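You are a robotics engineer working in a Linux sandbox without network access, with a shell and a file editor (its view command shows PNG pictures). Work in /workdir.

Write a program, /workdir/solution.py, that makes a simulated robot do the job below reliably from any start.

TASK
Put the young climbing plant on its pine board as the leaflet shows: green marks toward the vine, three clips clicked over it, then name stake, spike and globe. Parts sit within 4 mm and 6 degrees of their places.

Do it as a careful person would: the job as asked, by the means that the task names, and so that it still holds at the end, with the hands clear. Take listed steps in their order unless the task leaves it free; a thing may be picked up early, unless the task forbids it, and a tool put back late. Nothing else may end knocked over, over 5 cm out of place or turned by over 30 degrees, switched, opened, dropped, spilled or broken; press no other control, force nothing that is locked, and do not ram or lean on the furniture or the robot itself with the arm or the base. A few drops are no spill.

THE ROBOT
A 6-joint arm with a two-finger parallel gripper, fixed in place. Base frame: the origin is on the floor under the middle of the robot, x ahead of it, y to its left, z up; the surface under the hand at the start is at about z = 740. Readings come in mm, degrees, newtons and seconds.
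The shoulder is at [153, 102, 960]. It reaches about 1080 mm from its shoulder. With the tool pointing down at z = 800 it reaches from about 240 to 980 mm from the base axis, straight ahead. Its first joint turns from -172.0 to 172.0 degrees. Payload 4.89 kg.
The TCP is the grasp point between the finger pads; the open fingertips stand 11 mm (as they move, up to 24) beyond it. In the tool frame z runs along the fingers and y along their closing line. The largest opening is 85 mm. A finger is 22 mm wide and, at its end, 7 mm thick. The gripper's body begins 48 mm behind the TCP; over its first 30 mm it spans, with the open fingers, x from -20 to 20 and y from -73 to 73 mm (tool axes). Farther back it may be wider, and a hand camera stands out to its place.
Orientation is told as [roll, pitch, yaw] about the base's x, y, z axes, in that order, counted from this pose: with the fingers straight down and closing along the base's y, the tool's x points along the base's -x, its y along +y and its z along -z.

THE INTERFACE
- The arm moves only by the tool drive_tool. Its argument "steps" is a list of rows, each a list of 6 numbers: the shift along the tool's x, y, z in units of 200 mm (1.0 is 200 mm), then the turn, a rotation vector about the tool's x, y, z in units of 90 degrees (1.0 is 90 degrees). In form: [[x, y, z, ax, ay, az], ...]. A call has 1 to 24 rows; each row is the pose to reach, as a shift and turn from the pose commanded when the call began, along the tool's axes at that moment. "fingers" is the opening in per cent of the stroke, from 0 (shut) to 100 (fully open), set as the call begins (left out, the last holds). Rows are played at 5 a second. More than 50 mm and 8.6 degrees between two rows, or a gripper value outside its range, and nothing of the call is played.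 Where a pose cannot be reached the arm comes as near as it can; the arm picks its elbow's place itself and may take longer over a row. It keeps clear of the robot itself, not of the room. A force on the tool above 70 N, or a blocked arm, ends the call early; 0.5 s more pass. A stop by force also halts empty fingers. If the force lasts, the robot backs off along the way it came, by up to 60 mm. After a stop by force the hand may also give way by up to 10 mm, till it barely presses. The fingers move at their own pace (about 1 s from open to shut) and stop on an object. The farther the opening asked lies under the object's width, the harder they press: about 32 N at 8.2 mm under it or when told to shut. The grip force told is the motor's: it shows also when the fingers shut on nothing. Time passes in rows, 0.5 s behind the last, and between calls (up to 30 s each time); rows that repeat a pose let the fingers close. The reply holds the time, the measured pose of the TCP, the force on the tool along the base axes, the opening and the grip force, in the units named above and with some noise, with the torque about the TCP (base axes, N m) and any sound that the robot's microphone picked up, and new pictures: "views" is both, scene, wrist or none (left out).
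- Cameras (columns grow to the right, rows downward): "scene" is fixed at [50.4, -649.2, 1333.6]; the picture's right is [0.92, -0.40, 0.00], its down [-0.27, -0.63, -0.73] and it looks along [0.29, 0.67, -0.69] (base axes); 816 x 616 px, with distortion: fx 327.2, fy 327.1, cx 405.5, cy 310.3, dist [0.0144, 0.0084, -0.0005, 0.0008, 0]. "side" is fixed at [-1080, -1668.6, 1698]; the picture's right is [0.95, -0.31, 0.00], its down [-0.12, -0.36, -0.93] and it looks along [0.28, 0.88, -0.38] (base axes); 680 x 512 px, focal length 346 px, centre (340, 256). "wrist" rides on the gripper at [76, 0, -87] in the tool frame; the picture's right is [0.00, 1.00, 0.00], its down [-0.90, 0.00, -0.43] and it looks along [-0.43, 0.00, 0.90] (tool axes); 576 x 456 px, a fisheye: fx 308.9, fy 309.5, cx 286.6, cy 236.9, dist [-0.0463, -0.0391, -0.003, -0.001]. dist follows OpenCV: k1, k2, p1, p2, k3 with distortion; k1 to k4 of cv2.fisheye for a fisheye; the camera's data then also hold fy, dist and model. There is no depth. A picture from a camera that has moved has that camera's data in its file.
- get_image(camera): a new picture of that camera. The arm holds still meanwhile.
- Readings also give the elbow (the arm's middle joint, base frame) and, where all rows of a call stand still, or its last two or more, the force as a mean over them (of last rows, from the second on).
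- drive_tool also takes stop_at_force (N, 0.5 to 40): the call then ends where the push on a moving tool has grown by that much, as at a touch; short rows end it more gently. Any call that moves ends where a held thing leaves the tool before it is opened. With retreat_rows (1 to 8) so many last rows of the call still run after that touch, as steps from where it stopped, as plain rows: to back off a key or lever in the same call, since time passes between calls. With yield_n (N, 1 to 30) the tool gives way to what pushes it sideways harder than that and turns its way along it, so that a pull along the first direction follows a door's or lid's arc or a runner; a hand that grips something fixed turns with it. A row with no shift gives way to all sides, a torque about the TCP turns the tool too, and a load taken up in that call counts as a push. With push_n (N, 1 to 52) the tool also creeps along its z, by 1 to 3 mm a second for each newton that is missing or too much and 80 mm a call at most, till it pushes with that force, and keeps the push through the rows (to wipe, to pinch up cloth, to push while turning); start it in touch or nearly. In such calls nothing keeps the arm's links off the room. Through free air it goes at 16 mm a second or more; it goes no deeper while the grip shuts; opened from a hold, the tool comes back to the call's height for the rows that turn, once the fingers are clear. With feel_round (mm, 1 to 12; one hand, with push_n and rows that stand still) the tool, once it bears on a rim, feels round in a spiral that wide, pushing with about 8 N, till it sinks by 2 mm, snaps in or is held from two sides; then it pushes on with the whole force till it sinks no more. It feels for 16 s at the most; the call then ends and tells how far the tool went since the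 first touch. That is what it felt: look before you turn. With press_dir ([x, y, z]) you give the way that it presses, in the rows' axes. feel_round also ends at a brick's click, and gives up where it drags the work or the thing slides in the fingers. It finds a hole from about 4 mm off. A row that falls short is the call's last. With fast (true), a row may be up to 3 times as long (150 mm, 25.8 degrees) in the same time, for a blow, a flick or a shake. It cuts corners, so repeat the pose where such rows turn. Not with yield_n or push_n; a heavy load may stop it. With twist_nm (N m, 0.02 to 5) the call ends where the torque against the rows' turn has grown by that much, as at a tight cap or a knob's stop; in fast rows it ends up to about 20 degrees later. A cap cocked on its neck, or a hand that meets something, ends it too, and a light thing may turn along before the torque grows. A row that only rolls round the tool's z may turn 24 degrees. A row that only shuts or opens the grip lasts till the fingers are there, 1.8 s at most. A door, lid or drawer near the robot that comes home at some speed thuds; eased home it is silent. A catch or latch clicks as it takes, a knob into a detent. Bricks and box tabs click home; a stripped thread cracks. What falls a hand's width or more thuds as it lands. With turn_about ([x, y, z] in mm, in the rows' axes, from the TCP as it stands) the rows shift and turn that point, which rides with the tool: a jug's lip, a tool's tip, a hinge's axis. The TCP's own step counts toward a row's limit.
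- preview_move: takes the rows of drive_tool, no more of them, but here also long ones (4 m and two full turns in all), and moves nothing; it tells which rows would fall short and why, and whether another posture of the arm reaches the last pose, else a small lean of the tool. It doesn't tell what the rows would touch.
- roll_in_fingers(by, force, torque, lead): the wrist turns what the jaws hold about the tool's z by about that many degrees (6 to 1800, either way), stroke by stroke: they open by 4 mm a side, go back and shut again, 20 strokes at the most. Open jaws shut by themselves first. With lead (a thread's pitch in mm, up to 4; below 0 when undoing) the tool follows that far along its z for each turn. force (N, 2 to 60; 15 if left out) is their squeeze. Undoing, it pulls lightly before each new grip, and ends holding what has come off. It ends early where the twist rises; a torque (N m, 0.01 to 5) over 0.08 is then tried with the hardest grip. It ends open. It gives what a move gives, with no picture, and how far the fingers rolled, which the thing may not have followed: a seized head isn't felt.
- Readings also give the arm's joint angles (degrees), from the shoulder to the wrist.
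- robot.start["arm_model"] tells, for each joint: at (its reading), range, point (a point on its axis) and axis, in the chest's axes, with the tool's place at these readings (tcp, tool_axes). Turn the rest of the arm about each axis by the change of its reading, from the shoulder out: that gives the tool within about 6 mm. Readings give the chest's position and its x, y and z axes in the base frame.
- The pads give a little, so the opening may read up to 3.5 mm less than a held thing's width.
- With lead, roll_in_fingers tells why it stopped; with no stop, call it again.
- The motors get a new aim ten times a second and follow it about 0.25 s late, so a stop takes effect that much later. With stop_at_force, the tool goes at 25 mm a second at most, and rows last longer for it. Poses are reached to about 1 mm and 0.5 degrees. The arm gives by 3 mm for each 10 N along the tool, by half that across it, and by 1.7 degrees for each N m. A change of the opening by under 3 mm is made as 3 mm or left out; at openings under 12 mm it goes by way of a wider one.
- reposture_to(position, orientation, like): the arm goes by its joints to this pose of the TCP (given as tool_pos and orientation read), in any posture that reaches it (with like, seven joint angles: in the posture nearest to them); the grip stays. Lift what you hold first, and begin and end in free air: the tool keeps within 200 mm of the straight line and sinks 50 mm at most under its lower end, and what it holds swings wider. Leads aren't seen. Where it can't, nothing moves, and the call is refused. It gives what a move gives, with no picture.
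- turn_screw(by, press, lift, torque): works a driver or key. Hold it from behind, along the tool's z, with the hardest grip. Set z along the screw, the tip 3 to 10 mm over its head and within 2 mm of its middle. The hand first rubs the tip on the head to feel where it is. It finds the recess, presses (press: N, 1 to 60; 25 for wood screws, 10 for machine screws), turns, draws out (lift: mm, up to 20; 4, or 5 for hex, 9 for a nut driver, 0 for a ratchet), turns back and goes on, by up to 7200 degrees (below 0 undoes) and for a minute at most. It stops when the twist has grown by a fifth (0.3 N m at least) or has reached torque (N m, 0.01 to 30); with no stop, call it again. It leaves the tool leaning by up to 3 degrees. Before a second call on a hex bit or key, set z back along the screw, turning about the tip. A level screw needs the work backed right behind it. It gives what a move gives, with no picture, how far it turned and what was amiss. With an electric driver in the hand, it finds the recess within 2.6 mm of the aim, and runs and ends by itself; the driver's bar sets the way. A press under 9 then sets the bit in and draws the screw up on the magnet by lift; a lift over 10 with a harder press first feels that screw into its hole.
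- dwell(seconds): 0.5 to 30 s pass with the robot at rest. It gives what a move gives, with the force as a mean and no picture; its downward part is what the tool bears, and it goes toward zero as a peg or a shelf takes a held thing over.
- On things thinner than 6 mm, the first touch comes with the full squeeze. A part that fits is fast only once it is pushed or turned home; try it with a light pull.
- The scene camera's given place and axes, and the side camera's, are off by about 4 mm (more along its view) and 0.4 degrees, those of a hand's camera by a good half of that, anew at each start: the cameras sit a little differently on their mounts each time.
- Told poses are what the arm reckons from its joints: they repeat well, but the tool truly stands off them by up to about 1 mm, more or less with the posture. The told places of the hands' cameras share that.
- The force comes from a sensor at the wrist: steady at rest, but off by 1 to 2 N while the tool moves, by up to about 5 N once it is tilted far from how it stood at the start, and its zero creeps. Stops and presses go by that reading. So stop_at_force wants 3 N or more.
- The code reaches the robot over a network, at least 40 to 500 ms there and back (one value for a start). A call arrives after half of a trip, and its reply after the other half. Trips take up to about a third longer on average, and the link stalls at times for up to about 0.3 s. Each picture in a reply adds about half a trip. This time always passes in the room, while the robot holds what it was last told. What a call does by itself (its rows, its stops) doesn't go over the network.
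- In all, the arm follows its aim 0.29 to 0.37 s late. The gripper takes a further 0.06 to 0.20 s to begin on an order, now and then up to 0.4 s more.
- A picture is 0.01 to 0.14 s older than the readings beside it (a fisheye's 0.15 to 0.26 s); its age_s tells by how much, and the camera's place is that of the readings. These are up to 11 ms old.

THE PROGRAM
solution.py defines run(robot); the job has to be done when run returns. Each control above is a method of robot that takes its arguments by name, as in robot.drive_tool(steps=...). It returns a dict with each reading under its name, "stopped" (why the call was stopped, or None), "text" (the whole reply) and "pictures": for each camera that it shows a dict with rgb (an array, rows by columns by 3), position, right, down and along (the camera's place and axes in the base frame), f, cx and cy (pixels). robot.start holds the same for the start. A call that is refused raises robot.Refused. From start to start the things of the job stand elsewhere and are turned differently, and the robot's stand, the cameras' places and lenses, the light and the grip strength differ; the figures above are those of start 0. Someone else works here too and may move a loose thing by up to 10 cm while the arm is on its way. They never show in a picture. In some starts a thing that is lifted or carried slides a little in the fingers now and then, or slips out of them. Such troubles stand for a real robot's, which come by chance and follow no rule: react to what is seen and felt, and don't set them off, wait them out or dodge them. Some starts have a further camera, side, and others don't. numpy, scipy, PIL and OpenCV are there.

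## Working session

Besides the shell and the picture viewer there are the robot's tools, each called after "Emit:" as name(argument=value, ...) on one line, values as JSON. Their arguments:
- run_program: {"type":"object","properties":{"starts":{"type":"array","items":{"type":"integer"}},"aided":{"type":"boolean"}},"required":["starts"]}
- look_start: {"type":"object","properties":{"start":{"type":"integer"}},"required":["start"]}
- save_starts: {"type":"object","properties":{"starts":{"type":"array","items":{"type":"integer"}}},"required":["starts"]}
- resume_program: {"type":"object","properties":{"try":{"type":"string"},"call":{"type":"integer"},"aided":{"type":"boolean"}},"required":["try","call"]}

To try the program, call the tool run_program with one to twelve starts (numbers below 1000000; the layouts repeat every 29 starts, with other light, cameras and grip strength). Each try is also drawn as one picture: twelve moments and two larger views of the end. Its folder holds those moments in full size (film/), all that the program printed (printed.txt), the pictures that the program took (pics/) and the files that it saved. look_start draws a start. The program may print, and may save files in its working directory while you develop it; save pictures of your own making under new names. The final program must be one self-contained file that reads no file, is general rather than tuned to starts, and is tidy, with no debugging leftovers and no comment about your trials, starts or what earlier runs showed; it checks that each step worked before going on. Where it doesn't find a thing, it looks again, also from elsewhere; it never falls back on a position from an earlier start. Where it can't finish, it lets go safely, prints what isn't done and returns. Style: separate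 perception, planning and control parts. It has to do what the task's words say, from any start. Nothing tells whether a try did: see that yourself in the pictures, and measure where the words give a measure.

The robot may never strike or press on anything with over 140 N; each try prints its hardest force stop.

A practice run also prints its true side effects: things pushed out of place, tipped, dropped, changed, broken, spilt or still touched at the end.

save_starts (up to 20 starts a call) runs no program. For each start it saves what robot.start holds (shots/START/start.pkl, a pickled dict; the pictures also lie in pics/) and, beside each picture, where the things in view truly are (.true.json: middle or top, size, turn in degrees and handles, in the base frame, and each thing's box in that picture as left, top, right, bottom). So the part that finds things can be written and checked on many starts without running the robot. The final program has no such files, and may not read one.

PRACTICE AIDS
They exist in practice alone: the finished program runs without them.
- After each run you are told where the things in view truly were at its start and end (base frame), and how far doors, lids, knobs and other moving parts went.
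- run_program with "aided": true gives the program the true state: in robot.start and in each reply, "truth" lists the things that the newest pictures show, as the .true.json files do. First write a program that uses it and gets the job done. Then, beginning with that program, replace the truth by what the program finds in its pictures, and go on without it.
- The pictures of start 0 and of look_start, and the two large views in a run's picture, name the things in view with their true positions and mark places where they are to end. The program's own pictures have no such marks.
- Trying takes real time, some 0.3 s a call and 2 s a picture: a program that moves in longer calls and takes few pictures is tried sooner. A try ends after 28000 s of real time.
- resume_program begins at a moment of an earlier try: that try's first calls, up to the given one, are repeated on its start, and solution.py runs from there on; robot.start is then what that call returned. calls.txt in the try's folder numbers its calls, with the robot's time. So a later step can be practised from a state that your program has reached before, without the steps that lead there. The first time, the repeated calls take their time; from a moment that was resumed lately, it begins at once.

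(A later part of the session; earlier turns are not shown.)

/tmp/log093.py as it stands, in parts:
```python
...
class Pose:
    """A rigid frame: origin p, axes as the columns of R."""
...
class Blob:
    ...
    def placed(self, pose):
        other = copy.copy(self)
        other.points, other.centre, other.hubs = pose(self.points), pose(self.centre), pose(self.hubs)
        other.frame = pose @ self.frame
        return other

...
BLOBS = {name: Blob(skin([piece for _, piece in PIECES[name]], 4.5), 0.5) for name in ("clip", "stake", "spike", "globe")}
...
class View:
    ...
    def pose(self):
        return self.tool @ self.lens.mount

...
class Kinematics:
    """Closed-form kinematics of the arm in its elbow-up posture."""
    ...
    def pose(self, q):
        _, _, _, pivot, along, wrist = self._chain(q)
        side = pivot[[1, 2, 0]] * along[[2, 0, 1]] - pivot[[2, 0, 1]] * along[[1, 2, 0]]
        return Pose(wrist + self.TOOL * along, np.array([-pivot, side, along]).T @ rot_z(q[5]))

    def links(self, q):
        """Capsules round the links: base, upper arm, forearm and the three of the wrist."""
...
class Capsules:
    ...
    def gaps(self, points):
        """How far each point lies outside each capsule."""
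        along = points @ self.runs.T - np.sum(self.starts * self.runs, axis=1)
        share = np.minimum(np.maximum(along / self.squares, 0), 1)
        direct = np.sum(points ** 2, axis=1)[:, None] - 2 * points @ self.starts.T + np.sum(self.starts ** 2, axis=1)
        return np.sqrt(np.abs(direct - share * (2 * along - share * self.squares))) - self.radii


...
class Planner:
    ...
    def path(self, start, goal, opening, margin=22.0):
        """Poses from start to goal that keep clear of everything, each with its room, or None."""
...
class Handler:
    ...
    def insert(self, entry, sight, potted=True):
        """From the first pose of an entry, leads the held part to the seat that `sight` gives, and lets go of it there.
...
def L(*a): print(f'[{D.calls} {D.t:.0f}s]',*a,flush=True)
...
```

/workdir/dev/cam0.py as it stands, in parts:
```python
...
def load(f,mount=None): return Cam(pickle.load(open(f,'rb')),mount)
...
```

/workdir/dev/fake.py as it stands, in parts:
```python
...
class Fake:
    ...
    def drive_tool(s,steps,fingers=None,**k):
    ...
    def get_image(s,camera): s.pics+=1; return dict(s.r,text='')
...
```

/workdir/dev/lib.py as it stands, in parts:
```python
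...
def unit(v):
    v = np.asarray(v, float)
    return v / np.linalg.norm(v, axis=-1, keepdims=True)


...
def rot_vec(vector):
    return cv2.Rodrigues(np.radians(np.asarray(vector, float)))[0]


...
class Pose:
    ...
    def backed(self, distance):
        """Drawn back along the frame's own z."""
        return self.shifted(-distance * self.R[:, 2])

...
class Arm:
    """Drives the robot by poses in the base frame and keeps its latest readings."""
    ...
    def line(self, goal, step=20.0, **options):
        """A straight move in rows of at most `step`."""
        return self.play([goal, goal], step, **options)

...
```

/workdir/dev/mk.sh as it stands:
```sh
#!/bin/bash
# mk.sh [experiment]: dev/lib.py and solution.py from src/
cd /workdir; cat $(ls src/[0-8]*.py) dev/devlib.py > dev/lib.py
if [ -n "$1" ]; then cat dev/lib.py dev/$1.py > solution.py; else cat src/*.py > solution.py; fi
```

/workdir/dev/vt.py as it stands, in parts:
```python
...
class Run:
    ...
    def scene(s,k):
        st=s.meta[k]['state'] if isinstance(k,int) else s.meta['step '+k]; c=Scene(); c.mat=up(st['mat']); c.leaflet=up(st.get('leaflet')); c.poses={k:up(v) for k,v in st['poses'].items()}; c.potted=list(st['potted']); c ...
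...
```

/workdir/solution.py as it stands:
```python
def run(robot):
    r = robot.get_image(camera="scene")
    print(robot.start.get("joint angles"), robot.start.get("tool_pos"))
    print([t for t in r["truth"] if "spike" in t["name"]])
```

```bash
cd /workdir && cat src/50_plans.py
```

```text
# ======================================================================================
# Planning: grasps, ways into the pot, and viewpoints
# ======================================================================================

CAMERA_PLACE, CAMERA_AIM = np.array([76.0, 0.0, -87.0]), unit([-0.43, 0.0, 0.903])


class Grasp:
    """The tool's pose in a part's frame, the openings that go with it, and where the approach begins.

    The fingertips end `over` beyond the point; with a `dip` they press that far on, onto the bench under a thin part.
    """

    def __init__(self, point, over, axes, width, spread, shut=0.0, approach=62, give=2.5, dip=0.0):
        self.pose = Pose(point, axes).backed(Hand.tip_at(width) - over)
        self.width, self.spread, self.shut, self.give, self.dip = width, spread, shut, give, dip
        self.standoff = self.pose.backed(approach) if np.isscalar(approach) else self.pose.shifted(approach)


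def board_grasp(side, level, lean, over):
    """The board by its edges from the front or the back, or by its faces from a side."""
    width = 12.0 if side % 180 else 29.9
    return Grasp((0, 0, level), over, tool_axes(side, lean), width, width + 20)


def fallen_plant_grasps():
    """The plant by its stem or by a bare stretch of its vine, from every side on which its leaves leave room."""
    for lean, roll in itertools.product((70, 90, 55), (180, 0)):
        yield Grasp((22, 0, 66.5), 5.2, tool_axes(0, lean, roll), 6.0, 24)
    vine = spaced(VINE, 4.0)
    ways = (45, 6, 0), (70, 6, 0), (70, 6, 180), (90, 6, 180), (90, 6, 0), (45, -3, 0), (90, 1.5, 0), (90, 1.5, 180)
    for (lean, over, roll), level, side in itertools.product(ways, (124, 198, 256), range(0, 360, 15)):
        grasp = Grasp((36.3, 0, level), over, tool_axes(side, lean, roll), 5.6, 24)
        points = np.vstack([FOLIAGE.points, vine[np.abs(vine[:, 2] - level) > 25]])
        if min(Hand.at(grasp.spread).distance(grasp.pose.backed(by).local(points)).min() for by in (0, 20, 40, 60)) > 5:
            yield grasp


def stake_grasp(yaw, lean):
    """The stake by the edges of its plate."""
    width = 46 * math.cos(math.radians(yaw))
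    return Grasp((0, 0, 77), 7, tool_axes(yaw, lean), width, 59, width - 6)


def flat_stake_grasp(level, lean, roll=0):
    """The lying stake by the edges of its plate or its post, with the corners of the pads down on the bench."""
    width, axes = 46.0 if level > 60 else 12.0, tool_axes(0, lean, roll)
    return Grasp((1, 0, level) - 11 * np.sign(axes[0, 0]) * axes[:, 0], 0, axes, width, width + 8, width - 6, dip=1.5)


def tab_grasp(lean, roll=0.0):
    """The clip by its tab, the pads as deep as the bench and the clip's shoulders allow."""
    sine, cosine = math.sin(math.radians(abs(lean))), math.cos(math.radians(lean))
    height = max(-5.7 + 11 * sine, -3.0)
    if lean > 0:
        back = min(11 * cosine, (7 - height) * cosine / sine)
    else:
        back = 11 * cosine + 12.7 * sine / cosine
    return Grasp((-7.8 - back, 0, height), 0, tool_axes(0, lean, roll), 12.0, 26)


def span_grasp(one, other, lean, roll, short=3.0):
    """The clip between two opposite points of its outline; leaning, the pads' lower corners reach `short` past them."""
    one, other = np.append(one, 0.0), np.append(other, 0.0)
    yaw, width = bearing(other - one) - 90, flat(other - one)
    ahead = np.sign(lean) * (11 * math.cos(math.radians(lean)) - short) * heading(yaw)
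    height = max(-5.0 + 11 * math.sin(math.radians(abs(lean))), -2.5)
    point = (one + other) / 2 + ahead + height * Z
    return Grasp(point, 0, tool_axes(yaw, lean, roll), width, width + 12, 25, give=width - 29)


GRASPS = {
    "board": ([Grasp((0, 0, level), 9.5, tool_axes(0, 45), 29.9, 50, approach=approach)
               for level in (170, 185) for approach in (62, (-55, 0, 0))]
              + [board_grasp(side, level, lean, over) for lean, over in ((45, 6), (45, -4.5), (70, 0.5), (90, 4))
                 for level in (175, 250, 120) for side in (0, 180, 90, -90)]),
    "plant": [Grasp((22, 0, 66.5), 5.2, tool_axes(0, lean), 6.0, 24, approach=approach)
              for approach in ((-60, 0, 40), (-38, 0, 30)) for lean in (45, 38, 30)],
    "clip": [tab_grasp(lean) for lean in (45, 38, 52, 30)],
    "stake": ([stake_grasp(yaw, lean) for yaw in (0, 10, -10) for lean in (55, 45, 65)]
              + [flat_stake_grasp(72, lean) for lean in (75, 45, 65, 55)]),
    "spike": [Grasp((0, 0, 72), over, tool_axes(0, lean), 29.4, 48, 24) for over in (7, 4) for lean in (45, 35)],
    "globe": [Grasp((0, 0, 72), 10, tool_axes(0, lean), 47.6, 66, 43) for lean in (62, 70, 52)],
}
CLIP_DIAGONALS = [((x, -side * y), (21, side * 16.6)) for x, y in ((-2.5, 16.6), (-21, 6)) for side in (1, -1)]
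CLIP_LEANS = (0, 20, -20, 40, -40, 52, -52)
STAKE_HOLDS = ((72, 75), (76, 105), (50, 75), (53, 105), (72, 55), (76, 125),
               (53, 125), (76, 142), (72, 40), (30, 105), (30, 130))
ROLLS = (0, 180)
# Grasps that only serve to move a part to a place where it can be taken properly, the surest first.
SHIFTING_GRASPS = {
    "plant": list(fallen_plant_grasps()),
    "clip": ([span_grasp((5, -16.6), (5, 16.6), lean, roll) for lean in CLIP_LEANS for roll in ROLLS]
             + [tab_grasp(lean, roll) for lean in (0, 20, -20, 35, 50) for roll in ROLLS]
             + [span_grasp(*ends, lean, roll) for lean in CLIP_LEANS for ends in CLIP_DIAGONALS for roll in ROLLS]
             + [span_grasp(*ends, lean, roll, 5.5) for lean in (52, -52) for ends in CLIP_DIAGONALS[2:] for roll in ROLLS]),
    "stake": ([flat_stake_grasp(level, lean, roll) for level, lean in STAKE_HOLDS for roll in ROLLS]
              + [Grasp((0, -13, 74), 6, tool_axes(90, lean, roll), 2.0, 24, give=1.2)
                 for lean in (73, 50, 95, 30, 115) for roll in ROLLS]),
    "spike": [Grasp((0, 0, 67), 7, tool_axes(0, lean, roll), 29.4, 48, 24)
              for lean in (45, 70, 20, 95, 0, 120) for roll in ROLLS],
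    "globe": [Grasp((0, 0, 72), 10, tool_axes(0, lean, roll), 47.6, 66, 43)
              for lean in (62, 35, 85, 10, 110, 135) for roll in ROLLS],
}
# Where a small part can be pinched as a last resort: a point, the closing line's heading and rise, and the width.
PINCH_SITES = {
    "clip": ([((-14, 0, 2.5), 90, 0, 12.0), ((4, 0, 2.5), 90, 0, 33.2), ((-14, 0, 0), 0, 90, 14.0)]
             + [site for side in (1, -1) for site in (((15, side * 15, 2.5), 90, 0, 3.3),
                                                      ((7, side * 13.5, 2.5), 0, 0, 28.0), ((2, side * 13, 0), 0, 90, 14.0))]
             + [((*np.add(one, other) / 2, 2.5), bearing(np.subtract(other, one)), 0, flat(np.subtract(other, one)))
                for one, other in CLIP_DIAGONALS]),
    "stake": [((0, 0, 74), 90, 0, 46.0), ((0, 0, 48), 90, 0, 12.0), ((0, 0, 81), 0, 0, 2.0),
              ((0, 16, 74), 0, 0, 2.0), ((0, -16, 74), 0, 0, 2.0)],
    "spike": [((0, 0, 65), 90, 0, 29.4), ((0, 0, 42), 90, 0, 20.5)],
    "globe": [((0, 0, 72), 90, rise, 47.6) for rise in (0, 25, 45)],
}


@functools.cache
def last_resort_grasps(kind):
    """Pinches with the tips or the corners of the pads, from every side on which the part itself leaves room."""
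    grasps = []
    for (side, over), (point, yaw, rise, width) in itertools.product(((0, 5), (7, 4), (-7, 4)), PINCH_SITES.get(kind, [])):
        for lean, roll in itertools.product(range(0, 360, 20), (0, 180)):
            axes = rot_z(yaw - 90) @ rot_x(rise) @ tool_axes(0, lean, roll)
            grasp = Grasp(point + side * axes[:, 0], over, axes, width, width + 7, max(width - 4.6, 0), 45, give=4.0)
            if all(Hand.at(opening).distance(grasp.pose.backed(by).local(BLOBS[kind].points)).min() > gap
                   for opening, by, gap in ((width + 3, 0, 0.5), (grasp.spread, 0, 1.5), (grasp.spread, 20, 1.5))):
                grasps.append(grasp)
    return grasps


# Poses that count as the same: round parts turned at will, a clip upside down, the stake reversed or tipped in its holder.
STANCES = {name: [Pose(R=rot_z(spin)) for spin in range(0, 360, 15)] for name in ROUND}
STANCES["clip"] = [Pose(), Pose(R=rot_x(180))]
STANCES["stake"] = [Pose((0, 0, 12), rot_x(bank) @ rot_z(turn)) @ Pose((0, 0, -12))
                    for turn in (0, 180) for bank in (0, -6, 6)]


def at(x, y, z, pitch=0.0):
    return Pose((x, y, z), rot_y(pitch))


def slanted(x, y, yaw):
    """A clip's pose beside its seat, from where the tip of its left arm is on the board."""
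    return Pose((x - CLIP_HOME, y, 0), rot_z(yaw)) @ Pose((-21, 13.3, 0))


class Entry:
    """A part's way to its seat, as poses in the seat's frame, and the hand's way out.

    The fingers open by `slack` to let go; `nudges` are the shifts with which the opening is felt for; `home` are the
    heights over the seat that count as seated.
    """

    def __init__(self, outside, inside, slack, nudges, retreat=None, home=(-3, 3.5)):
        self.outside, self.inside, self.slack, self.nudges = outside, inside, slack, nudges
        self.retreat, self.home = retreat, home

    def way_out(self, tool, seat):
        return tool.backed(62) if self.retreat is None else tool.shifted(seat.R @ self.retreat)


def clip_entry(notch):
    """A clip goes in aslant and is pushed on till the board has leaned through its play in the slot."""
    steps = ((-12, -15.5, 12), (-3.2, -15.5, 12), (-3.2, -11.5, 12), (-3.2, -11.5, 6), (-3.2, -11.8, 0),
             (0, -13.3, 0), (6.7, -13.3, 0), (8 + 0.021 * notch, -13.3, 0))
    return Entry([slanted(-48, -13.3, 0), slanted(-20, -13.3, 0)], [slanted(*step) for step in steps],
                 14, (0 * Z, 0.9 * Z), (-45, 0, 0))


AROUND = np.array([(0, 0, 0), (1, 0, 0), (-1, 0, 0), (0, 1, 0), (0, -1, 0), (2, 0, 0), (-2, 0, 0)])
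ENTRIES = {
    "board": Entry([at(0, 0, 125), at(0, 0, 88)], [at(0, 0, 70), at(0, 0, -4)], 20, 1.1 * AROUND),
    "plant": Entry([at(-50, 0, 85), at(-2, 0, 58)], [at(-1, 0, 15), at(0, 0, -3)], 14, 2.5 * AROUND),
    **{name: clip_entry(notch) for name, notch in zip(CLIPS, NOTCHES)},
    "stake": Entry([at(-35, 0, 62), at(0, 0, 59), at(0, 0, 40)],
                   [at(0, 0, 26), at(-1.6, 0, 12, -1.6), at(-1.6, 0, -4, -2.0)], 7, 2.0 * AROUND),
    "spike": Entry([at(-35, 0, 82), at(0, 0, 79), at(0, 0, 60)],
                   [at(0, 0, 40), at(0, 0, 13)], 8.6, 3.5 * AROUND, home=(-3, 17)),
    "globe": Entry([at(-45, 0, 73), at(-25, 0, 46, -12), at(0, 0, 43, -12)],
                   [at(1, 0, 30, -10), at(0, 0, 24), at(0, 0, -4)], 8.4, 3.0 * AROUND),
}
STOWING = Entry([at(0, 0, 70), at(0, 0, 42)], [at(0, 0, 20), at(0, 0, -8)], 12, 2.5 * AROUND, home=(-8, 10))
# Where a part stands in its holder on the mat.
STANDS = {"plant": (31, 251, 2), "spike": (40, -190, 4), "globe": (40, -291, 4)}


class Pinch:
    """The tool's pose, in a clip's frame, in which the fingers span the clip's tab and the board's back."""

    def __init__(self, offset, axes, width, standoff):
        self.pose, self.width = Pose(np.add(offset, (-21, 0, 0)), tool_axes(*axes)), width
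        self.spread, self.standoff = width + 10, self.pose.backed(standoff)


PINCHES = {"clip 1": Pinch((30.2, 7.2, 6.3), (-124, 56.5, -33.5), 52.2, 80),
           "clip 2": Pinch((29.3, 7.8, 0.8), (-116, 91, 22), 53.4, 55),
           "clip 3": Pinch((30.2, 2.9, 3.2), (-127.5, 73, -26), 53.8, 80)}


def pinch_pose(name, poses):
    """The tool's pose for squeezing a clip that sits loosely in its notch."""
    seat = seat_of(name, poses)
    tab = seat.local(poses[name]((-21, 0, 0))) + (21, 0, 0)
    return seat @ Pose(np.clip(tab, (-4, -1, -2), (0, 1, 1))) @ PINCHES[name].pose


def pinch_standoffs(planner, name, poses):
    """The poses within the arm's reach from which a clip's pinch can be begun, the farthest first."""
    pinch, seat = PINCHES[name], seat_of(name, poses)
    standoffs = [seat @ pose for pose in (pinch.standoff, pinch.pose.backed(42), pinch.pose.backed(32))]
    return [pose for pose in standoffs if planner.room(pose, pinch.spread, PARTS, plenty=1) > -3]


def finished(pot):
    """The poses of all parts once the job is done."""
    poses = {"pot": pot}
    for name in PARTS[1:]:
        poses[name] = seat_of(name, poses)
    return poses


def entry_room(planner, name, seat, grasp):
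    """The arm's room while it seats a part; the hand's place among the potted parts is known to be free."""
    entry = ENTRIES[name]
    tools = [seat @ pose @ grasp.pose for pose in entry.outside + entry.inside[-1:]]
    tools.append(entry.way_out(tools[-1], seat))
    return min(planner.room(tool, grasp.width + entry.slack, PARTS, plenty=25) for tool in tools)


def assembly_room(planner, pot, names=PARTS[1:]):
    """The arm's least room while it puts in the named parts, for a pose of the pot."""
    poses = finished(pot)
    built = planner.supposing(**{name: BLOBS[name].placed(poses[name]) for name in PARTS[:3]})
    least = math.inf
    for name in names:
        least = min(least, entry_room(built, name, poses[name], GRASPS[kind_of(name)][0]))
        if name in PINCHES:
            pinch = PINCHES[name]
            least = min([least] + [built.room(poses[name] @ pose, pinch.spread, PARTS, plenty=25)
                                   for pose in (pinch.pose, pinch.standoff)])
        if least < 0:
            break
    return least


def stays_in_reach(planner, pot, leeway):
    """Whether the whole job can be reached with room to spare, and still when the pot has turned a little either way."""
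    needs = ((0, 2 * leeway), (leeway, 0), (-leeway, 0))
    return all(assembly_room(planner, pot @ Pose(R=rot_z(turn))) > room for turn, room in needs)


def best_pot_yaw(planner, pot):
    """The heading of the pot that lies deepest within those at which the whole job can be reached, and its merit."""
    yaws = bearing(pot.p) + np.arange(56, 132, 3.0)
    rooms = np.clip([assembly_room(planner, Pose.upright(*pot.p, yaw)) for yaw in yaws], -10, 25)
    merit = np.convolve(np.pad(rooms, 3, constant_values=-10), np.array([1, 2, 3, 4, 3, 2, 1]) / 16, "valid")
    best = np.argmax(merit - np.abs(wrap(yaws - pot.yaw)) / 50)
    return float(yaws[best]), float(min(merit[best], rooms[best]))


def best_pot_pose(planner, pot, potted):
    """A pose of the pot at which the whole job can be reached, shifted from the present one only where need be."""
    planner = planner.supposing(**dict.fromkeys(potted))
    others = [thing for name, thing in planner.things.items() if name != "pot"]
    inward = heading(bearing(pot.p)) * np.sign(730 - flat(pot.p))
    best = (-math.inf, pot)
    for shift in [0 * Z] + [reach * rot_z(swing) @ inward for reach in (35, 70, 105) for swing in (0, 45, -45)]:
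        way = [BLOBS["pot"].placed(pot.shifted(share * shift)).points for share in (0.5, 1)]
        on_mat = np.all(np.abs(planner.mat.local(pot.p + shift)[:2]) < np.subtract(MAT_HALF, 55))
        if not shift.any() or on_mat and min(thing.distance(np.vstack(way)).min() for thing in others) > 6:
            yaw, merit = best_pot_yaw(planner, pot.shifted(shift))
            best = max(best, (merit, Pose.upright(*pot.p + shift, yaw)), key=lambda option: option[0])
            if merit > (5 if shift.any() else 8):
                break
    return best[1]


RIM_SPREAD = 28.0
ROOMY = 6.0
LIFTS = (30.0, 45.0, 60.0, 75.0)


def rim_strokes(planner, pot, goal, potted, lean, wanted):
    """Tool poses that move the pot by its rim toward a goal for as long as they have the wanted room, with their least."""
    shift, turn = pot.gap_to(goal)
    count = max(2, math.ceil(turn / 4), math.ceil(shift / 6))
    stations = [pot.toward(goal, k / count) for k in range(count + 1)]
    tips = 112 + 11 * abs(math.sin(math.radians(lean)))
    for side, first in itertools.product((90, -90), range(0, 360, 15)):
        grasp = Pose(R=rot_z(first)) @ Pose((75, 0, tips), tool_axes(side, lean)).backed(24)
        stroke, least, roll = [], math.inf, None
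        for k in range(count + 1):
            tool = stations[k] @ grasp
            q = planner.kin.joints(tool)
            if q is None or roll is not None and abs(q[5] - roll) > 30:
                break
            if k % 3 == 0 or k == count:
                carried = ["pot", *potted] if k else ["pot"]
                room = min(planner.room(pose, RIM_SPREAD, carried) for pose in (tool, tool.backed(55)))
                if room < wanted:
                    break
                least = min(least, room)
            stroke, roll = stroke + [tool], q[5]
        if len(stroke) > 1:
            yield stroke, least


def rim_stroke(planner, pot, goal, potted):
    """The longest stroke toward a goal, with the hand upright or else leaning out from under the leaves; None if none."""
    for leans, wanted in (((0,), 20), ((40, -40), 6)):
        strokes = [stroke for lean in leans for stroke in rim_strokes(planner, pot, goal, potted, lean, wanted)]
        if strokes:
            return max(strokes, key=lambda option: (len(option[0]), option[1]))[0]
    return None


def upward_of(name, part):
    """The way in which a part comes out of what it stands in."""
    return part.R[:, 2] if name in ("stake", "plant") and part.tilt < 30 else Z


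def pick_room(planner, name, part, grasp, ignore=()):
    """The room while the hand closes in on a part and lifts it; the fingertips may come close to the bench."""
    tool, others = part @ grasp.pose, planner.supposing(**{name: None})
    if tool.R[2, 2] > 0.1 or grasp.dip and part.R[2, 0] > -0.9:
        return -math.inf
    if any(others.room(tool.backed(grasp.dip), opening, ignore, plenty=1) < 0.2 for opening in (grasp.width, grasp.spread)):
        return -math.inf
    way = [part @ grasp.standoff, tool, tool.shifted(LIFTS[0] * upward_of(name, part))]
    camera = tool(Hand.at(grasp.spread).camera.corners)[:, 2].min() - MAT_TOP
    return min(camera, others.room_along(way, grasp.spread, ["floor", *ignore], enough=1.0))


def lift_of(planner, tool, upward, opening):
    """The pose over a grasp in which the loaded hand has most room."""
    poses = [tool.shifted(height * upward) for height in LIFTS]
    rooms = [planner.room(pose, opening, plenty=45) for pose in poses]
    passable = np.minimum.accumulate(rooms) > min(rooms[0], 3) - 1
    return poses[int(np.argmax(np.where(passable, rooms, -math.inf)))]


def pick_options(planner, name, part, grasps, ignore=(), usable=lambda grasp: True, least=2.0):
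    """Ways to take a part, best first: its stance, the grasp, and the room that they leave."""
    options = []
    for rank, grasp in enumerate(grasps):
        if sum(room > 8 for *_, room in options) >= 4:
            break
        for stance in STANCES.get(name, [Pose()]):
            room = pick_room(planner, name, part @ stance, grasp, ignore)
            if room > least and usable(grasp):
                q = planner.kin.joints(part @ stance @ grasp.standoff)
                ease = min(np.minimum(q - planner.kin.LOW, planner.kin.HIGH - q).min(), 30)
                oddness = abs(q[5]) / 120 + 6 * rank / max(len(grasps), 10) + 0.4 * (stance.tilt % 180)
                reversal = 6 * (name == "stake" and stance.R[0, 0] < 0)
                options.append((min(room, 12) + ease / 15 - oddness - reversal, stance, grasp, room))
    return [option[1:] for option in sorted(options, key=lambda option: -option[0])]


def best_room(options):
    return options[0][2] if options else -math.inf


def shifting_options(planner, name, part, desperate=True):
    """Ways to take a part only to move it; the plant only so that it can be stood up, if possible ready to be taken."""
    def options(ready):
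        return pick_options(planner, name, part, SHIFTING_GRASPS.get(kind_of(name), []), usable=lambda grasp: (
            name != "plant" or any(standing_seats(planner, name, grasp.pose.inverse(), grasp.width, ready))))

    usual = options(True) or (options(False) if name == "plant" and part.tilt > 30 else [])
    if usual or not desperate:
        return usual
    brushing = planner.supposing(**{other: thing.shrunk(5) for other, thing in planner.things.items()
                                    if other in ("pot", "plant")})
    grasps = last_resort_grasps(kind_of(name))
    return (pick_options(planner, name, part, grasps, least=1.0)
            or pick_options(brushing, name, part, SHIFTING_GRASPS[kind_of(name)] + grasps if grasps else [], least=1.0))


def part_to_shift(planner, name, loose, room):
    """Which of the loose parts to move so that one of them can be taken with more than the present room, if any.

    A standing stake is the last to be moved, as it can only be laid flat.
    """
    def room_to_shift(world, part):
        return best_room(shifting_options(world, part, loose[part], desperate=False))

    def room_to_get(world):
        to_take = best_room(pick_options(world, name, loose[name], GRASPS[kind_of(name)]))
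        return to_take if spared else max(to_take, room_to_shift(world, name))

    own, spared = room_to_shift(planner, name), name == "stake" and loose[name].tilt < 30
    if own >= ROOMY and not spared:
        return name
    present = max(room, room_to_get(planner))
    others = sorted((other for other in loose if other != name), key=lambda other: flat(loose[other].p - loose[name].p))
    for other in [other for other in others if other in CLIPS + ROUND][:3]:
        if min(room_to_get(planner.supposing(**{other: None})), room_to_shift(planner, other)) > present + 2:
            return other
    return name if own > room + 1 or room == own == -math.inf and shifting_options(planner, name, loose[name]) else None


def once_planted(planner, pot):
    """A planner for the time when board and plant stand in the pot."""
    poses = finished(pot)
    return planner.supposing(**{name: BLOBS[name].placed(poses[name]) for name in ("board", "plant")})


def laying_pose(name, hold, opening):
    """How a held part is let go on the bench: as it rests, or slanted by as much as the hand needs to keep clear."""
    kind, hand = kind_of(name), Hand.at(opening)
    rest = min((RESTS[kind][-1][0] @ stance for stance in STANCES[kind]), key=lambda rest: (rest @ hold.inverse()).R[2, 2])
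    lean = heading(bearing((rest @ hold.inverse()).R[:, 2]) + 90)
    for slant in range(0, 61, 12):
        part = Pose(R=rot_vec(slant * lean)) @ rest
        tool = part @ hold.inverse()
        lowest = min(part(BLOBS[kind].points)[:, 2].min(), tool(hand.pad_corners)[:, 2].min() - 0.5)
        if min(tool(hand.corners[len(hand.pad_corners):])[:, 2].min() - 4, tool.backed(242).p[2] - 90) > lowest:
            break
    return part.shifted(-lowest * Z)


def free_spots(planner, pot, name, hold, opening):
    """Poses on the mat where a held part can be laid down and later taken properly, or else at least more easily."""
    kind, now, later = kind_of(name), planner.supposing(), once_planted(planner, pot)
    laid, needed = laying_pose(name, hold, opening), SHAPES[kind].reach + 15
    spots = planner.mat(box_points((-125, -385, 0), (125, 385, 0), 32.0))
    clear = np.min([thing.distance(spots + 7 * Z) for world in (now, later) for thing in world.things.values()], axis=0)
    far = np.linalg.norm(spots - pot((-170, 0, 0)), axis=1)
    outlying = np.maximum(np.abs(planner.mat.local(spots)[:, :2]) - (70, 300), 0).sum(axis=1)
    order = np.argsort(far / 7 + outlying / 3 + np.abs(np.hypot(*spots.T[:2]) - 620) / 12 - np.minimum(clear, needed + 40))
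    proper = GRASPS[kind][-1 if kind == "stake" else 0]
    for grasp, wanted in ((proper, 14), (proper, 8), (SHIFTING_GRASPS[kind][0], 8)):
        for index in order[clear[order] > needed]:
            for turn in (0, 30, -30, 60, -60, 90, -90, 135, -135, 180):
                spot = Pose.upright(*spots[index], bearing(spots[index]) + turn)
                tool = spot @ laid @ hold.inverse()
                way = (tool, tool.shifted(50 * Z), tool.backed(55))
                if (all(now.room(pose, max(opening + 14, 56), ["floor"], plenty=wanted) >= wanted for pose in way)
                        and pick_room(later, name, spot @ RESTS[kind][-1][0], grasp) > wanted):
                    yield spot @ laid
                    break


def standing_seats(planner, name, hold, opening, ready=True):
    """Poses in which a held part can be stood in its holder; if `ready`, so that it can be taken properly from there."""
    if name not in STANDS:
        return
    empty, place = planner.supposing(**{name: None}), planner.mat(STANDS[name])
    others = [thing for other, thing in empty.things.items() if other in PARTS or flat(thing.centre - place) > 10]
    for turn in sorted(range(-170, 181, 10), key=abs):
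        seat = Pose.upright(*place, bearing(place) + turn)
        tools = [seat @ pose @ hold.inverse() for pose in STOWING.outside + [Pose()]]
        way = tools + [tools[-1].backed(62)]
        if (all(empty.room(tool, opening + STOWING.slack, plenty=3) > 2 for tool in way)
                and (not ready or pick_room(empty, name, seat, GRASPS[name][0]) > 4)
                and min(BLOBS[name].placed(seat).least(thing.distance, 10) for thing in others) > 8
                and empty.room_along(way, opening + STOWING.slack, enough=2) > 2):
            yield seat


def withdrawal(planner, tool, opening):
    """The end of a move that swings the fingers down and back, out from under whatever may lean on the hand."""
    along, wrist = tool.R[:, 2], tool.backed(200).p
    axes = rot_vec(Pose(R=tool.R @ TOOL_DOWN).tilt * heading(bearing(along) + 90)) @ tool.R
    hanging = Pose((*wrist[:2], max(wrist[2] - 200, MAT_TOP + 50)), axes)
    start = min(planner.room(tool, opening) - 2, 6)
    for back, swing in itertools.product((140, 100, 60, 20), (0, 30, -30, 60, -60)):
        goal = hanging.shifted(-back * heading(bearing(along) + swing))
        if planner.room_along([tool, goal, goal], opening, enough=start) >= start:
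            return goal
    return None


def shedding_ways(planner):
    """Ways to lay down what hangs on the hand: high over an open part of the mat, down, and aside with a turn."""
    for side, roll in ((90, 60), (-90, -60), (180, 0), (0, 90), (90, -60)):
        for place in planner.mat([(x, y, 70) for y in (260, 320, 200, -260) for x in (-10, -70)]):
            low = Pose(place, tool_axes(planner.mat.yaw))
            way = [low.shifted(290 * Z), low, Pose(place + 120 * heading(planner.mat.yaw + side), low.R @ rot_z(roll))]
            if planner.room_along(way + [way[-1].shifted(170 * Z)], 85, enough=8) >= 8:
                yield way
                break


def overlooks(tool, pot):
    """Whether the hand's camera is high enough to see the soil."""
    return tool(CAMERA_PLACE)[2] > pot.p[2] + SOIL + 45


def viewpoints(planner, target, distance, yaw, lean, opening):
    """Free tool poses from which the camera faces a point, the nearest to the wished one first."""
    changes = itertools.product((1.0, 1.2, 1.45, 1.8), (0, 20, -20, 45, -45), (0, 12, 24, 36, 50, -15))
    for scale, swing, tilt in sorted(changes, key=lambda c: 70 * (c[0] - 1) + 0.5 * abs(c[1]) + abs(c[2])):
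        axes = tool_axes(yaw + swing, lean + tilt)
        pose = Pose(target - axes @ (scale * distance * CAMERA_AIM + CAMERA_PLACE), axes)
        if planner.room(pose, opening, plenty=21) > 20:
            yield pose
```

```bash
cd /workdir && cp /tmp/log093.py solution.py && bash dev/mk.sh && cat > /tmp/t.py <<'E'
import sys,pickle; sys.path.insert(0,'/workdir/dev')
from lib import *
st=pickle.load(open('/workdir/shots/9/start.pkl','rb'))
k=Kinematics(st); print(k.hub)
sp=BLOBS['spike'].placed(Pose((537,235,749)))
print(sp.points[:,2].min(),sp.points[:,2].max())
for q in ([23.7, 48.1, 107.3, 247.0, 121.9, 20.3],[20.5, 50.4, 99.8, 241.4, 119.7, 20.4],[20.5, 50.3, 99.9, 241.4, 119.6, 20.6],[24.0, 48.0, 107.1, 246.3, 122.5, 20.5]):
    q=np.array(q); L=k.links(q); print(np.round(k.pose(q).p,1), np.round(L.gaps(sp.points).min(axis=0),1)); print(np.round(L.ends[2:].reshape(-1,6)))
m=pickle.load(open('/workdir/runs/093_start183/meta.pkl','rb'))
print([x for x in m.keys()][:20])
E
python3 /tmp/t.py
```

```text
[5.99e+01 1.00e-01 9.60e+02]
749.0 827.0
[682.1 279.9 993. ] [431.8 393.4  22.8  25.5  66.9 127.6]
[[ 347.  134. 1244.  496.  199.  887.]
 [ 505.  179.  887.  445.  316.  887.]
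 [ 446.  316.  862.  443.  314.  987.]
 [ 418.  318.  987.  517.  304.  989.]]
[739.2 269.1 995. ] [431.8 373.9  21.9  17.7  31.3 128.2]
[[ 364.  121. 1231.  547.  190.  891.]
 [ 554.  169.  891.  502.  309.  891.]
 [ 503.  309.  866.  500.  308.  991.]
 [ 476.  312.  990.  574.  296.  992.]]
[738.8 269.3 995.6] [431.8 374.4  22.5  18.2  31.6 128.7]
[[ 364.  121. 1231.  546.  189.  891.]
 [ 554.  169.  891.  502.  308.  891.]
 [ 502.  309.  866.  500.  308.  991.]
 [ 475.  312.  991.  574.  296.  993.]]
[682.2 281.5 993. ] [431.8 394.7  23.   26.1  69.3 129.3]
[[ 346.  135. 1244.  496.  202.  889.]
 [ 505.  182.  889.  445.  318.  889.]
 [ 445.  318.  864.  443.  317.  989.]
 [ 418.  321.  988.  517.  306.  990.]]
['step look', 3, 5, 7, 9, 11, 13, 15, 17, 'step pot', 20, 28, 30, 'step clearing', 32, 35, 42, 44, 52, 55]
```

```bash
cd /workdir && ls runs/097_start183/pics runs/097_start183/film runs/098_start183/film runs/095_start183/pics | tr '\n' ' '; python3 - <<'E'
import cv2,glob,numpy as np
T=[]
for r in ('095','096','097','098'):
    f=sorted(glob.glob(f'/workdir/runs/{r}_start183/pics/*scene.png'))[-1]
    im=cv2.imread(f); print(f,im.shape)
    T.append(cv2.resize(im[40:340,330:630],None,fx=2,fy=2,interpolation=cv2.INTER_CUBIC))
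cv2.imwrite('/workdir/v/a.png',np.vstack([np.hstack(T[:2]),np.hstack(T[2:])]))
E
```

```text
runs/095_start183/pics: 240_scene.json 240_scene.png  runs/097_start183/film: 00_450s.png 01_450s.png 02_450s.png 03_458s.png 04_458s.png 05_458s.png 06_458s.png 07_458s.png 08_458s.png 09_458s.png 10_458s.png 11_458s.png  runs/097_start183/pics: 250_scene.json 250_scene.png  runs/098_start183/film: 00_450s.png 01_450s.png 02_450s.png 03_460s.png 04_460s.png 05_460s.png 06_460s.png 07_460s.png 08_460s.png 09_460s.png 10_460s.png 11_460s.png /workdir/runs/095_start183/pics/240_scene.png (616, 816, 3)
/workdir/runs/096_start183/pics/246_scene.png (616, 816, 3)
/workdir/runs/097_start183/pics/250_scene.png (616, 816, 3)
/workdir/runs/098_start183/pics/251_scene.png (616, 816, 3)
```

View /workdir/v/a.png

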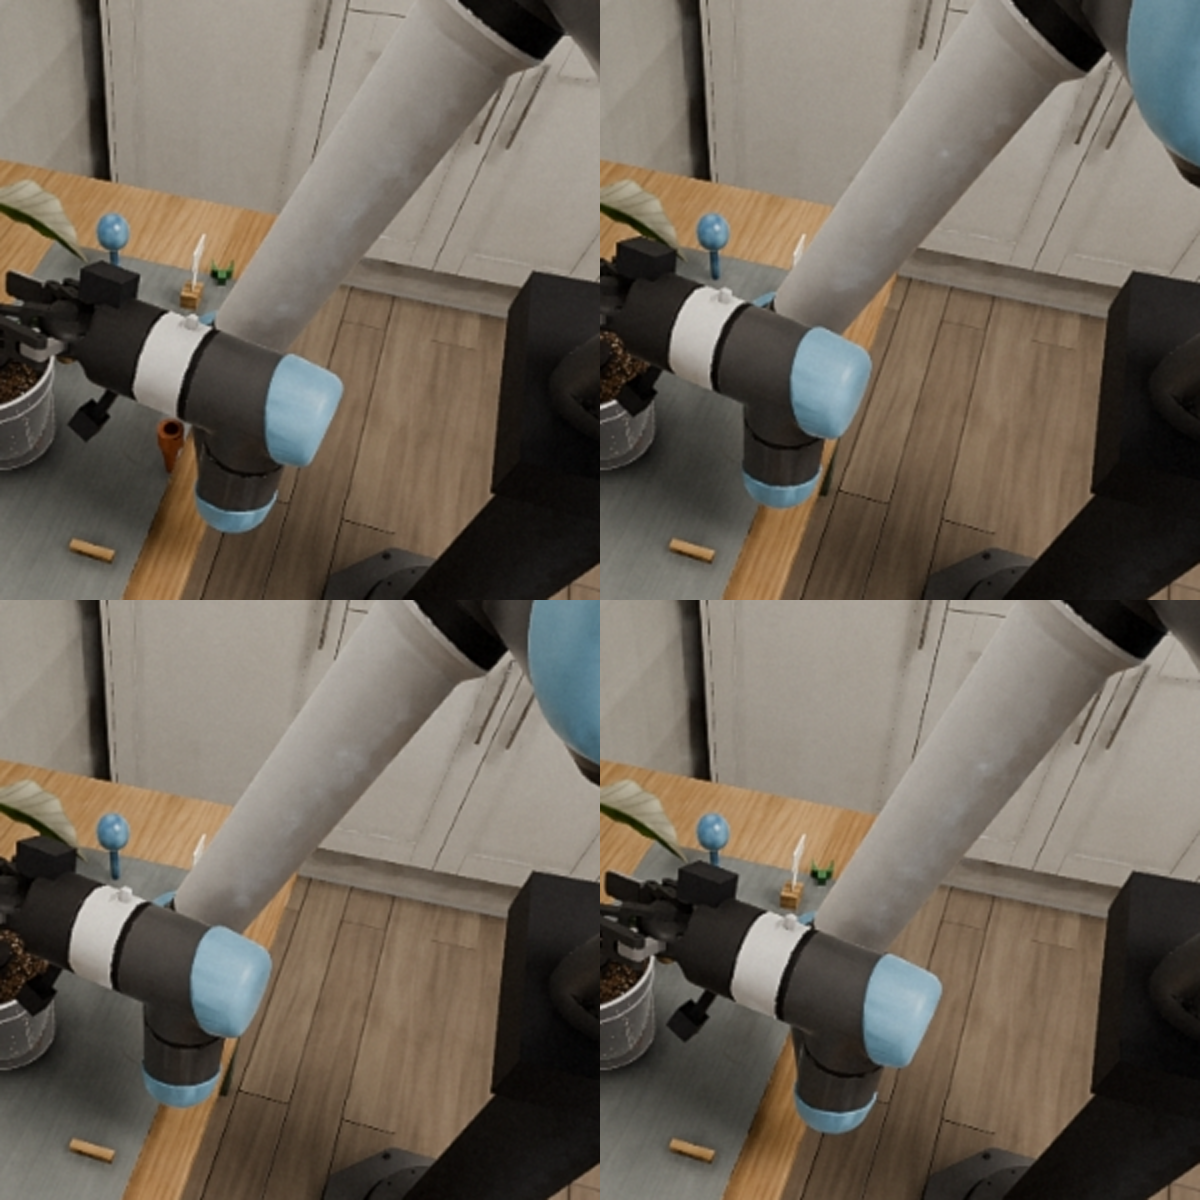

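```bash
cd /workdir && cat > solution.py <<'E'
def run(robot):
    for k in range(8):
        r = robot.drive_tool(steps=[[0, 0, -7 / 200, 0, 0, 0]] * 2, views="scene")
        print(k, r["time_s"], r["tool_pos"], r["joint angles"], [(t["centre"], t["tilt"]) for t in r["truth"] if "spike" in t["name"]],
              [l for l in r["text"].splitlines() if l.startswith("heard")])
E
```

```text
(no output)
```

Emit:
resume_program(try="093_start183", call=211, aided=true)

```text
start 183: the program ran to its end; ended at 468 s after 8 calls; force stops 0; side effects: none; picture: runs/099_start183/film.png
truly, at the start (base frame, mm): filled nursery pot middle [754.0, 244.0, 811.0], turned 166.0 degrees; notched pine board middle [581.0, 494.0, 767.0], turned 0.0 degrees; young climbing plant middle [729.0, 535.0, 918.0], turned -90.0 degrees; white name stake middle [603.0, -66.0, 797.0], turned -90.0 degrees; clay watering spike middle [537.0, 235.0, 788.0], turned 13.0 degrees; blue watering globe middle [730.0, -80.0, 797.0], turned 98.0 degrees; green vine clip middle [624.0, 425.0, 756.0], turned -48.0 degrees; green vine clip middle [534.0, 362.0, 756.0], turned 156.0 degrees; green vine clip middle [579.0, -136.0, 756.0], turned -165.0 degrees
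truly, at the end (base frame, mm): filled nursery pot middle [753.0, 246.0, 811.0], turned 17.0 degrees; notched pine board middle [745.0, 275.0, 979.0], turned 17.0 degrees; young climbing plant middle [754.0, 238.0, 980.0], turned 17.0 degrees; white name stake middle [602.0, -66.0, 797.0], turned -90.0 degrees; clay watering spike middle [537.0, 235.0, 788.0], turned 13.0 degrees; blue watering globe middle [730.0, -80.0, 797.0], turned 98.0 degrees; green vine clip middle [749.0, 262.0, 924.0], turned 17.0 degrees; green vine clip middle [749.0, 262.0, 994.0], turned 17.0 degrees; green vine clip middle [579.0, -136.0, 756.0], turned -165.0 degrees; staking kit board middle [693.0, 284.0, 761.0], turned -90.0 degrees; staking leaflet middle [1044.0, 177.0, 873.0], turned -95.0 degrees
0 459.5 [732.5, 270.3, 995.9] [20.9, 50.0, 0.0, 100.7, 241.9, 120.0, 20.6] [([537.0, 235.0, 788.0], 0)] []
1 460.7 [725.8, 271.3, 996.0] [21.3, 49.6, 0.0, 101.6, 242.5, 120.4, 20.6] [([537.0, 235.0, 788.0], 0)] []
2 461.9 [718.7, 272.8, 995.6] [21.7, 49.4, 0.0, 102.5, 243.1, 120.9, 20.6] [([537.0, 235.0, 788.0], 0)] []
3 463.1 [711.8, 273.8, 995.3] [22.1, 49.0, 0.0, 103.4, 243.7, 121.2, 20.5] [([537.0, 235.0, 788.0], 0)] []
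4 464.3 [705.1, 274.5, 995.2] [22.5, 48.7, 0.0, 104.3, 244.3, 121.6, 20.5] [([537.0, 235.0, 788.0], 0)] []
5 465.5 [697.7, 276.4, 995.2] [23.0, 48.4, 0.0, 105.2, 244.9, 122.1, 20.5] [([537.0, 235.0, 788.0], 0)] []
6 466.6 [690.8, 277.2, 995.2] [23.4, 48.1, 0.0, 106.1, 245.5, 122.5, 20.5] [([537.0, 235.0, 788.0], 0)] []
7 467.9 [684.1, 278.0, 994.9] [23.8, 47.9, 0.0, 106.9, 246.0, 122.9, 20.5] [([537.0, 235.0, 788.0], 0)] []
```

```bash
cd /workdir && cat > solution.py <<'E'
def run(robot):
    print(robot.start["tool_pos"], robot.start["orientation"])
    for rows in ([12, 24], [12, 24, 35, 35]):
        r = robot.drive_tool(steps=[[0, 0, -z / 200, 0, 0, 0] for z in rows], views="scene")
        print(r["time_s"], r["tool_pos"], r["orientation"], r["joint angles"], [(t["centre"], t["tilt"]) for t in r["truth"] if "spike" in t["name"]],
              [l for l in r["text"].splitlines() if l.startswith("heard")])
E
grep -l "truth" runs/09[23]_start*/printed.txt | head -1; python3 - <<'E'
import pickle
m=pickle.load(open('/workdir/runs/093_start183/meta.pkl','rb'))
print(m[204].keys())
E
```

```text
dict_keys(['tool_pos', 'orientation', 'grip', 'truth', 'where', 'state'])
```

Emit:
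resume_program(try="093_start183", call=211, aided=true)

```text
start 183: the program ran to its end; ended at 461 s after 2 calls; force stops 0; side effects: none; picture: runs/100_start183/film.png
truly, at the start (base frame, mm): filled nursery pot middle [754.0, 244.0, 811.0], turned 166.0 degrees; notched pine board middle [581.0, 494.0, 767.0], turned 0.0 degrees; young climbing plant middle [729.0, 535.0, 918.0], turned -90.0 degrees; white name stake middle [603.0, -66.0, 797.0], turned -90.0 degrees; clay watering spike middle [537.0, 235.0, 788.0], turned 13.0 degrees; blue watering globe middle [730.0, -80.0, 797.0], turned 98.0 degrees; green vine clip middle [624.0, 425.0, 756.0], turned -48.0 degrees; green vine clip middle [534.0, 362.0, 756.0], turned 156.0 degrees; green vine clip middle [579.0, -136.0, 756.0], turned -165.0 degrees
truly, at the end (base frame, mm): filled nursery pot middle [753.0, 246.0, 811.0], turned 17.0 degrees; notched pine board middle [745.0, 275.0, 979.0], turned 17.0 degrees; young climbing plant middle [754.0, 238.0, 980.0], turned 17.0 degrees; white name stake middle [602.0, -66.0, 797.0], turned -90.0 degrees; clay watering spike middle [537.0, 235.0, 788.0], turned 13.0 degrees; blue watering globe middle [730.0, -80.0, 797.0], turned 98.0 degrees; green vine clip middle [749.0, 262.0, 924.0], turned 17.0 degrees; green vine clip middle [749.0, 262.0, 994.0], turned 17.0 degrees; green vine clip middle [579.0, -136.0, 756.0], turned -165.0 degrees; staking kit board middle [693.0, 284.0, 761.0], turned -90.0 degrees; staking leaflet middle [1044.0, 177.0, 873.0], turned -95.0 degrees
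[739.2, 268.7, 995.8] [92.9, -68.8, -101.9]
459.5 [715.3, 273.1, 995.2] [93.0, -68.8, -101.9] [21.9, 49.2, 0.0, 103.0, 243.5, 121.0, 20.5] [([537.0, 235.0, 788.0], 0)] []
461.1 [681.0, 278.7, 994.8] [92.9, -68.8, -101.9] [24.1, 47.8, 0.0, 107.2, 246.3, 123.2, 20.5] [([537.0, 235.0, 788.0], 0)] []
```

```bash
cd /workdir && (cat dev/lib.py; cat <<'E'

def run(robot):
    arm = Arm(robot); kin = Kinematics(robot.start) if "arm_model" in robot.start else None
    base = arm.aim
    sp = BLOBS['spike'].placed(Pose((537,235,749)))
    for k in range(12):
        for back in ((22, 8) if k % 2 == 0 else (8, 22)):
            p = base.backed(back)
            ax = unit(np.cross(Z, p.R[:, 2]))
            g = Pose(p.p, rot_vec(-0.5 * k * ax) @ p.R)
            arm.line(g, 12)
        r = robot.get_image(camera="scene")
        q = np.array(r["joint angles"])[[0, 1, 3, 4, 5, 6]]
        L = KIN.links(q)
        t = [(t["centre"], t["tilt"]) for t in r["truth"] if "spike" in t["name"]]
        print(k, r["tool_pos"], q, np.round(L.ends[3, 0]), np.round(L.gaps(sp.points).min(axis=0), 1)[2:5], t, arm.sounds)
        if arm.sounds or not t or t[0][1]:
            break
KIN = Kinematics({"chest position": [0, 0.1, 960], "arm_model": {"point": [[59.9, 0, 0]]}})
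E
) > solution.py; python3 -c "import solution"
```

```text
(no output)
```

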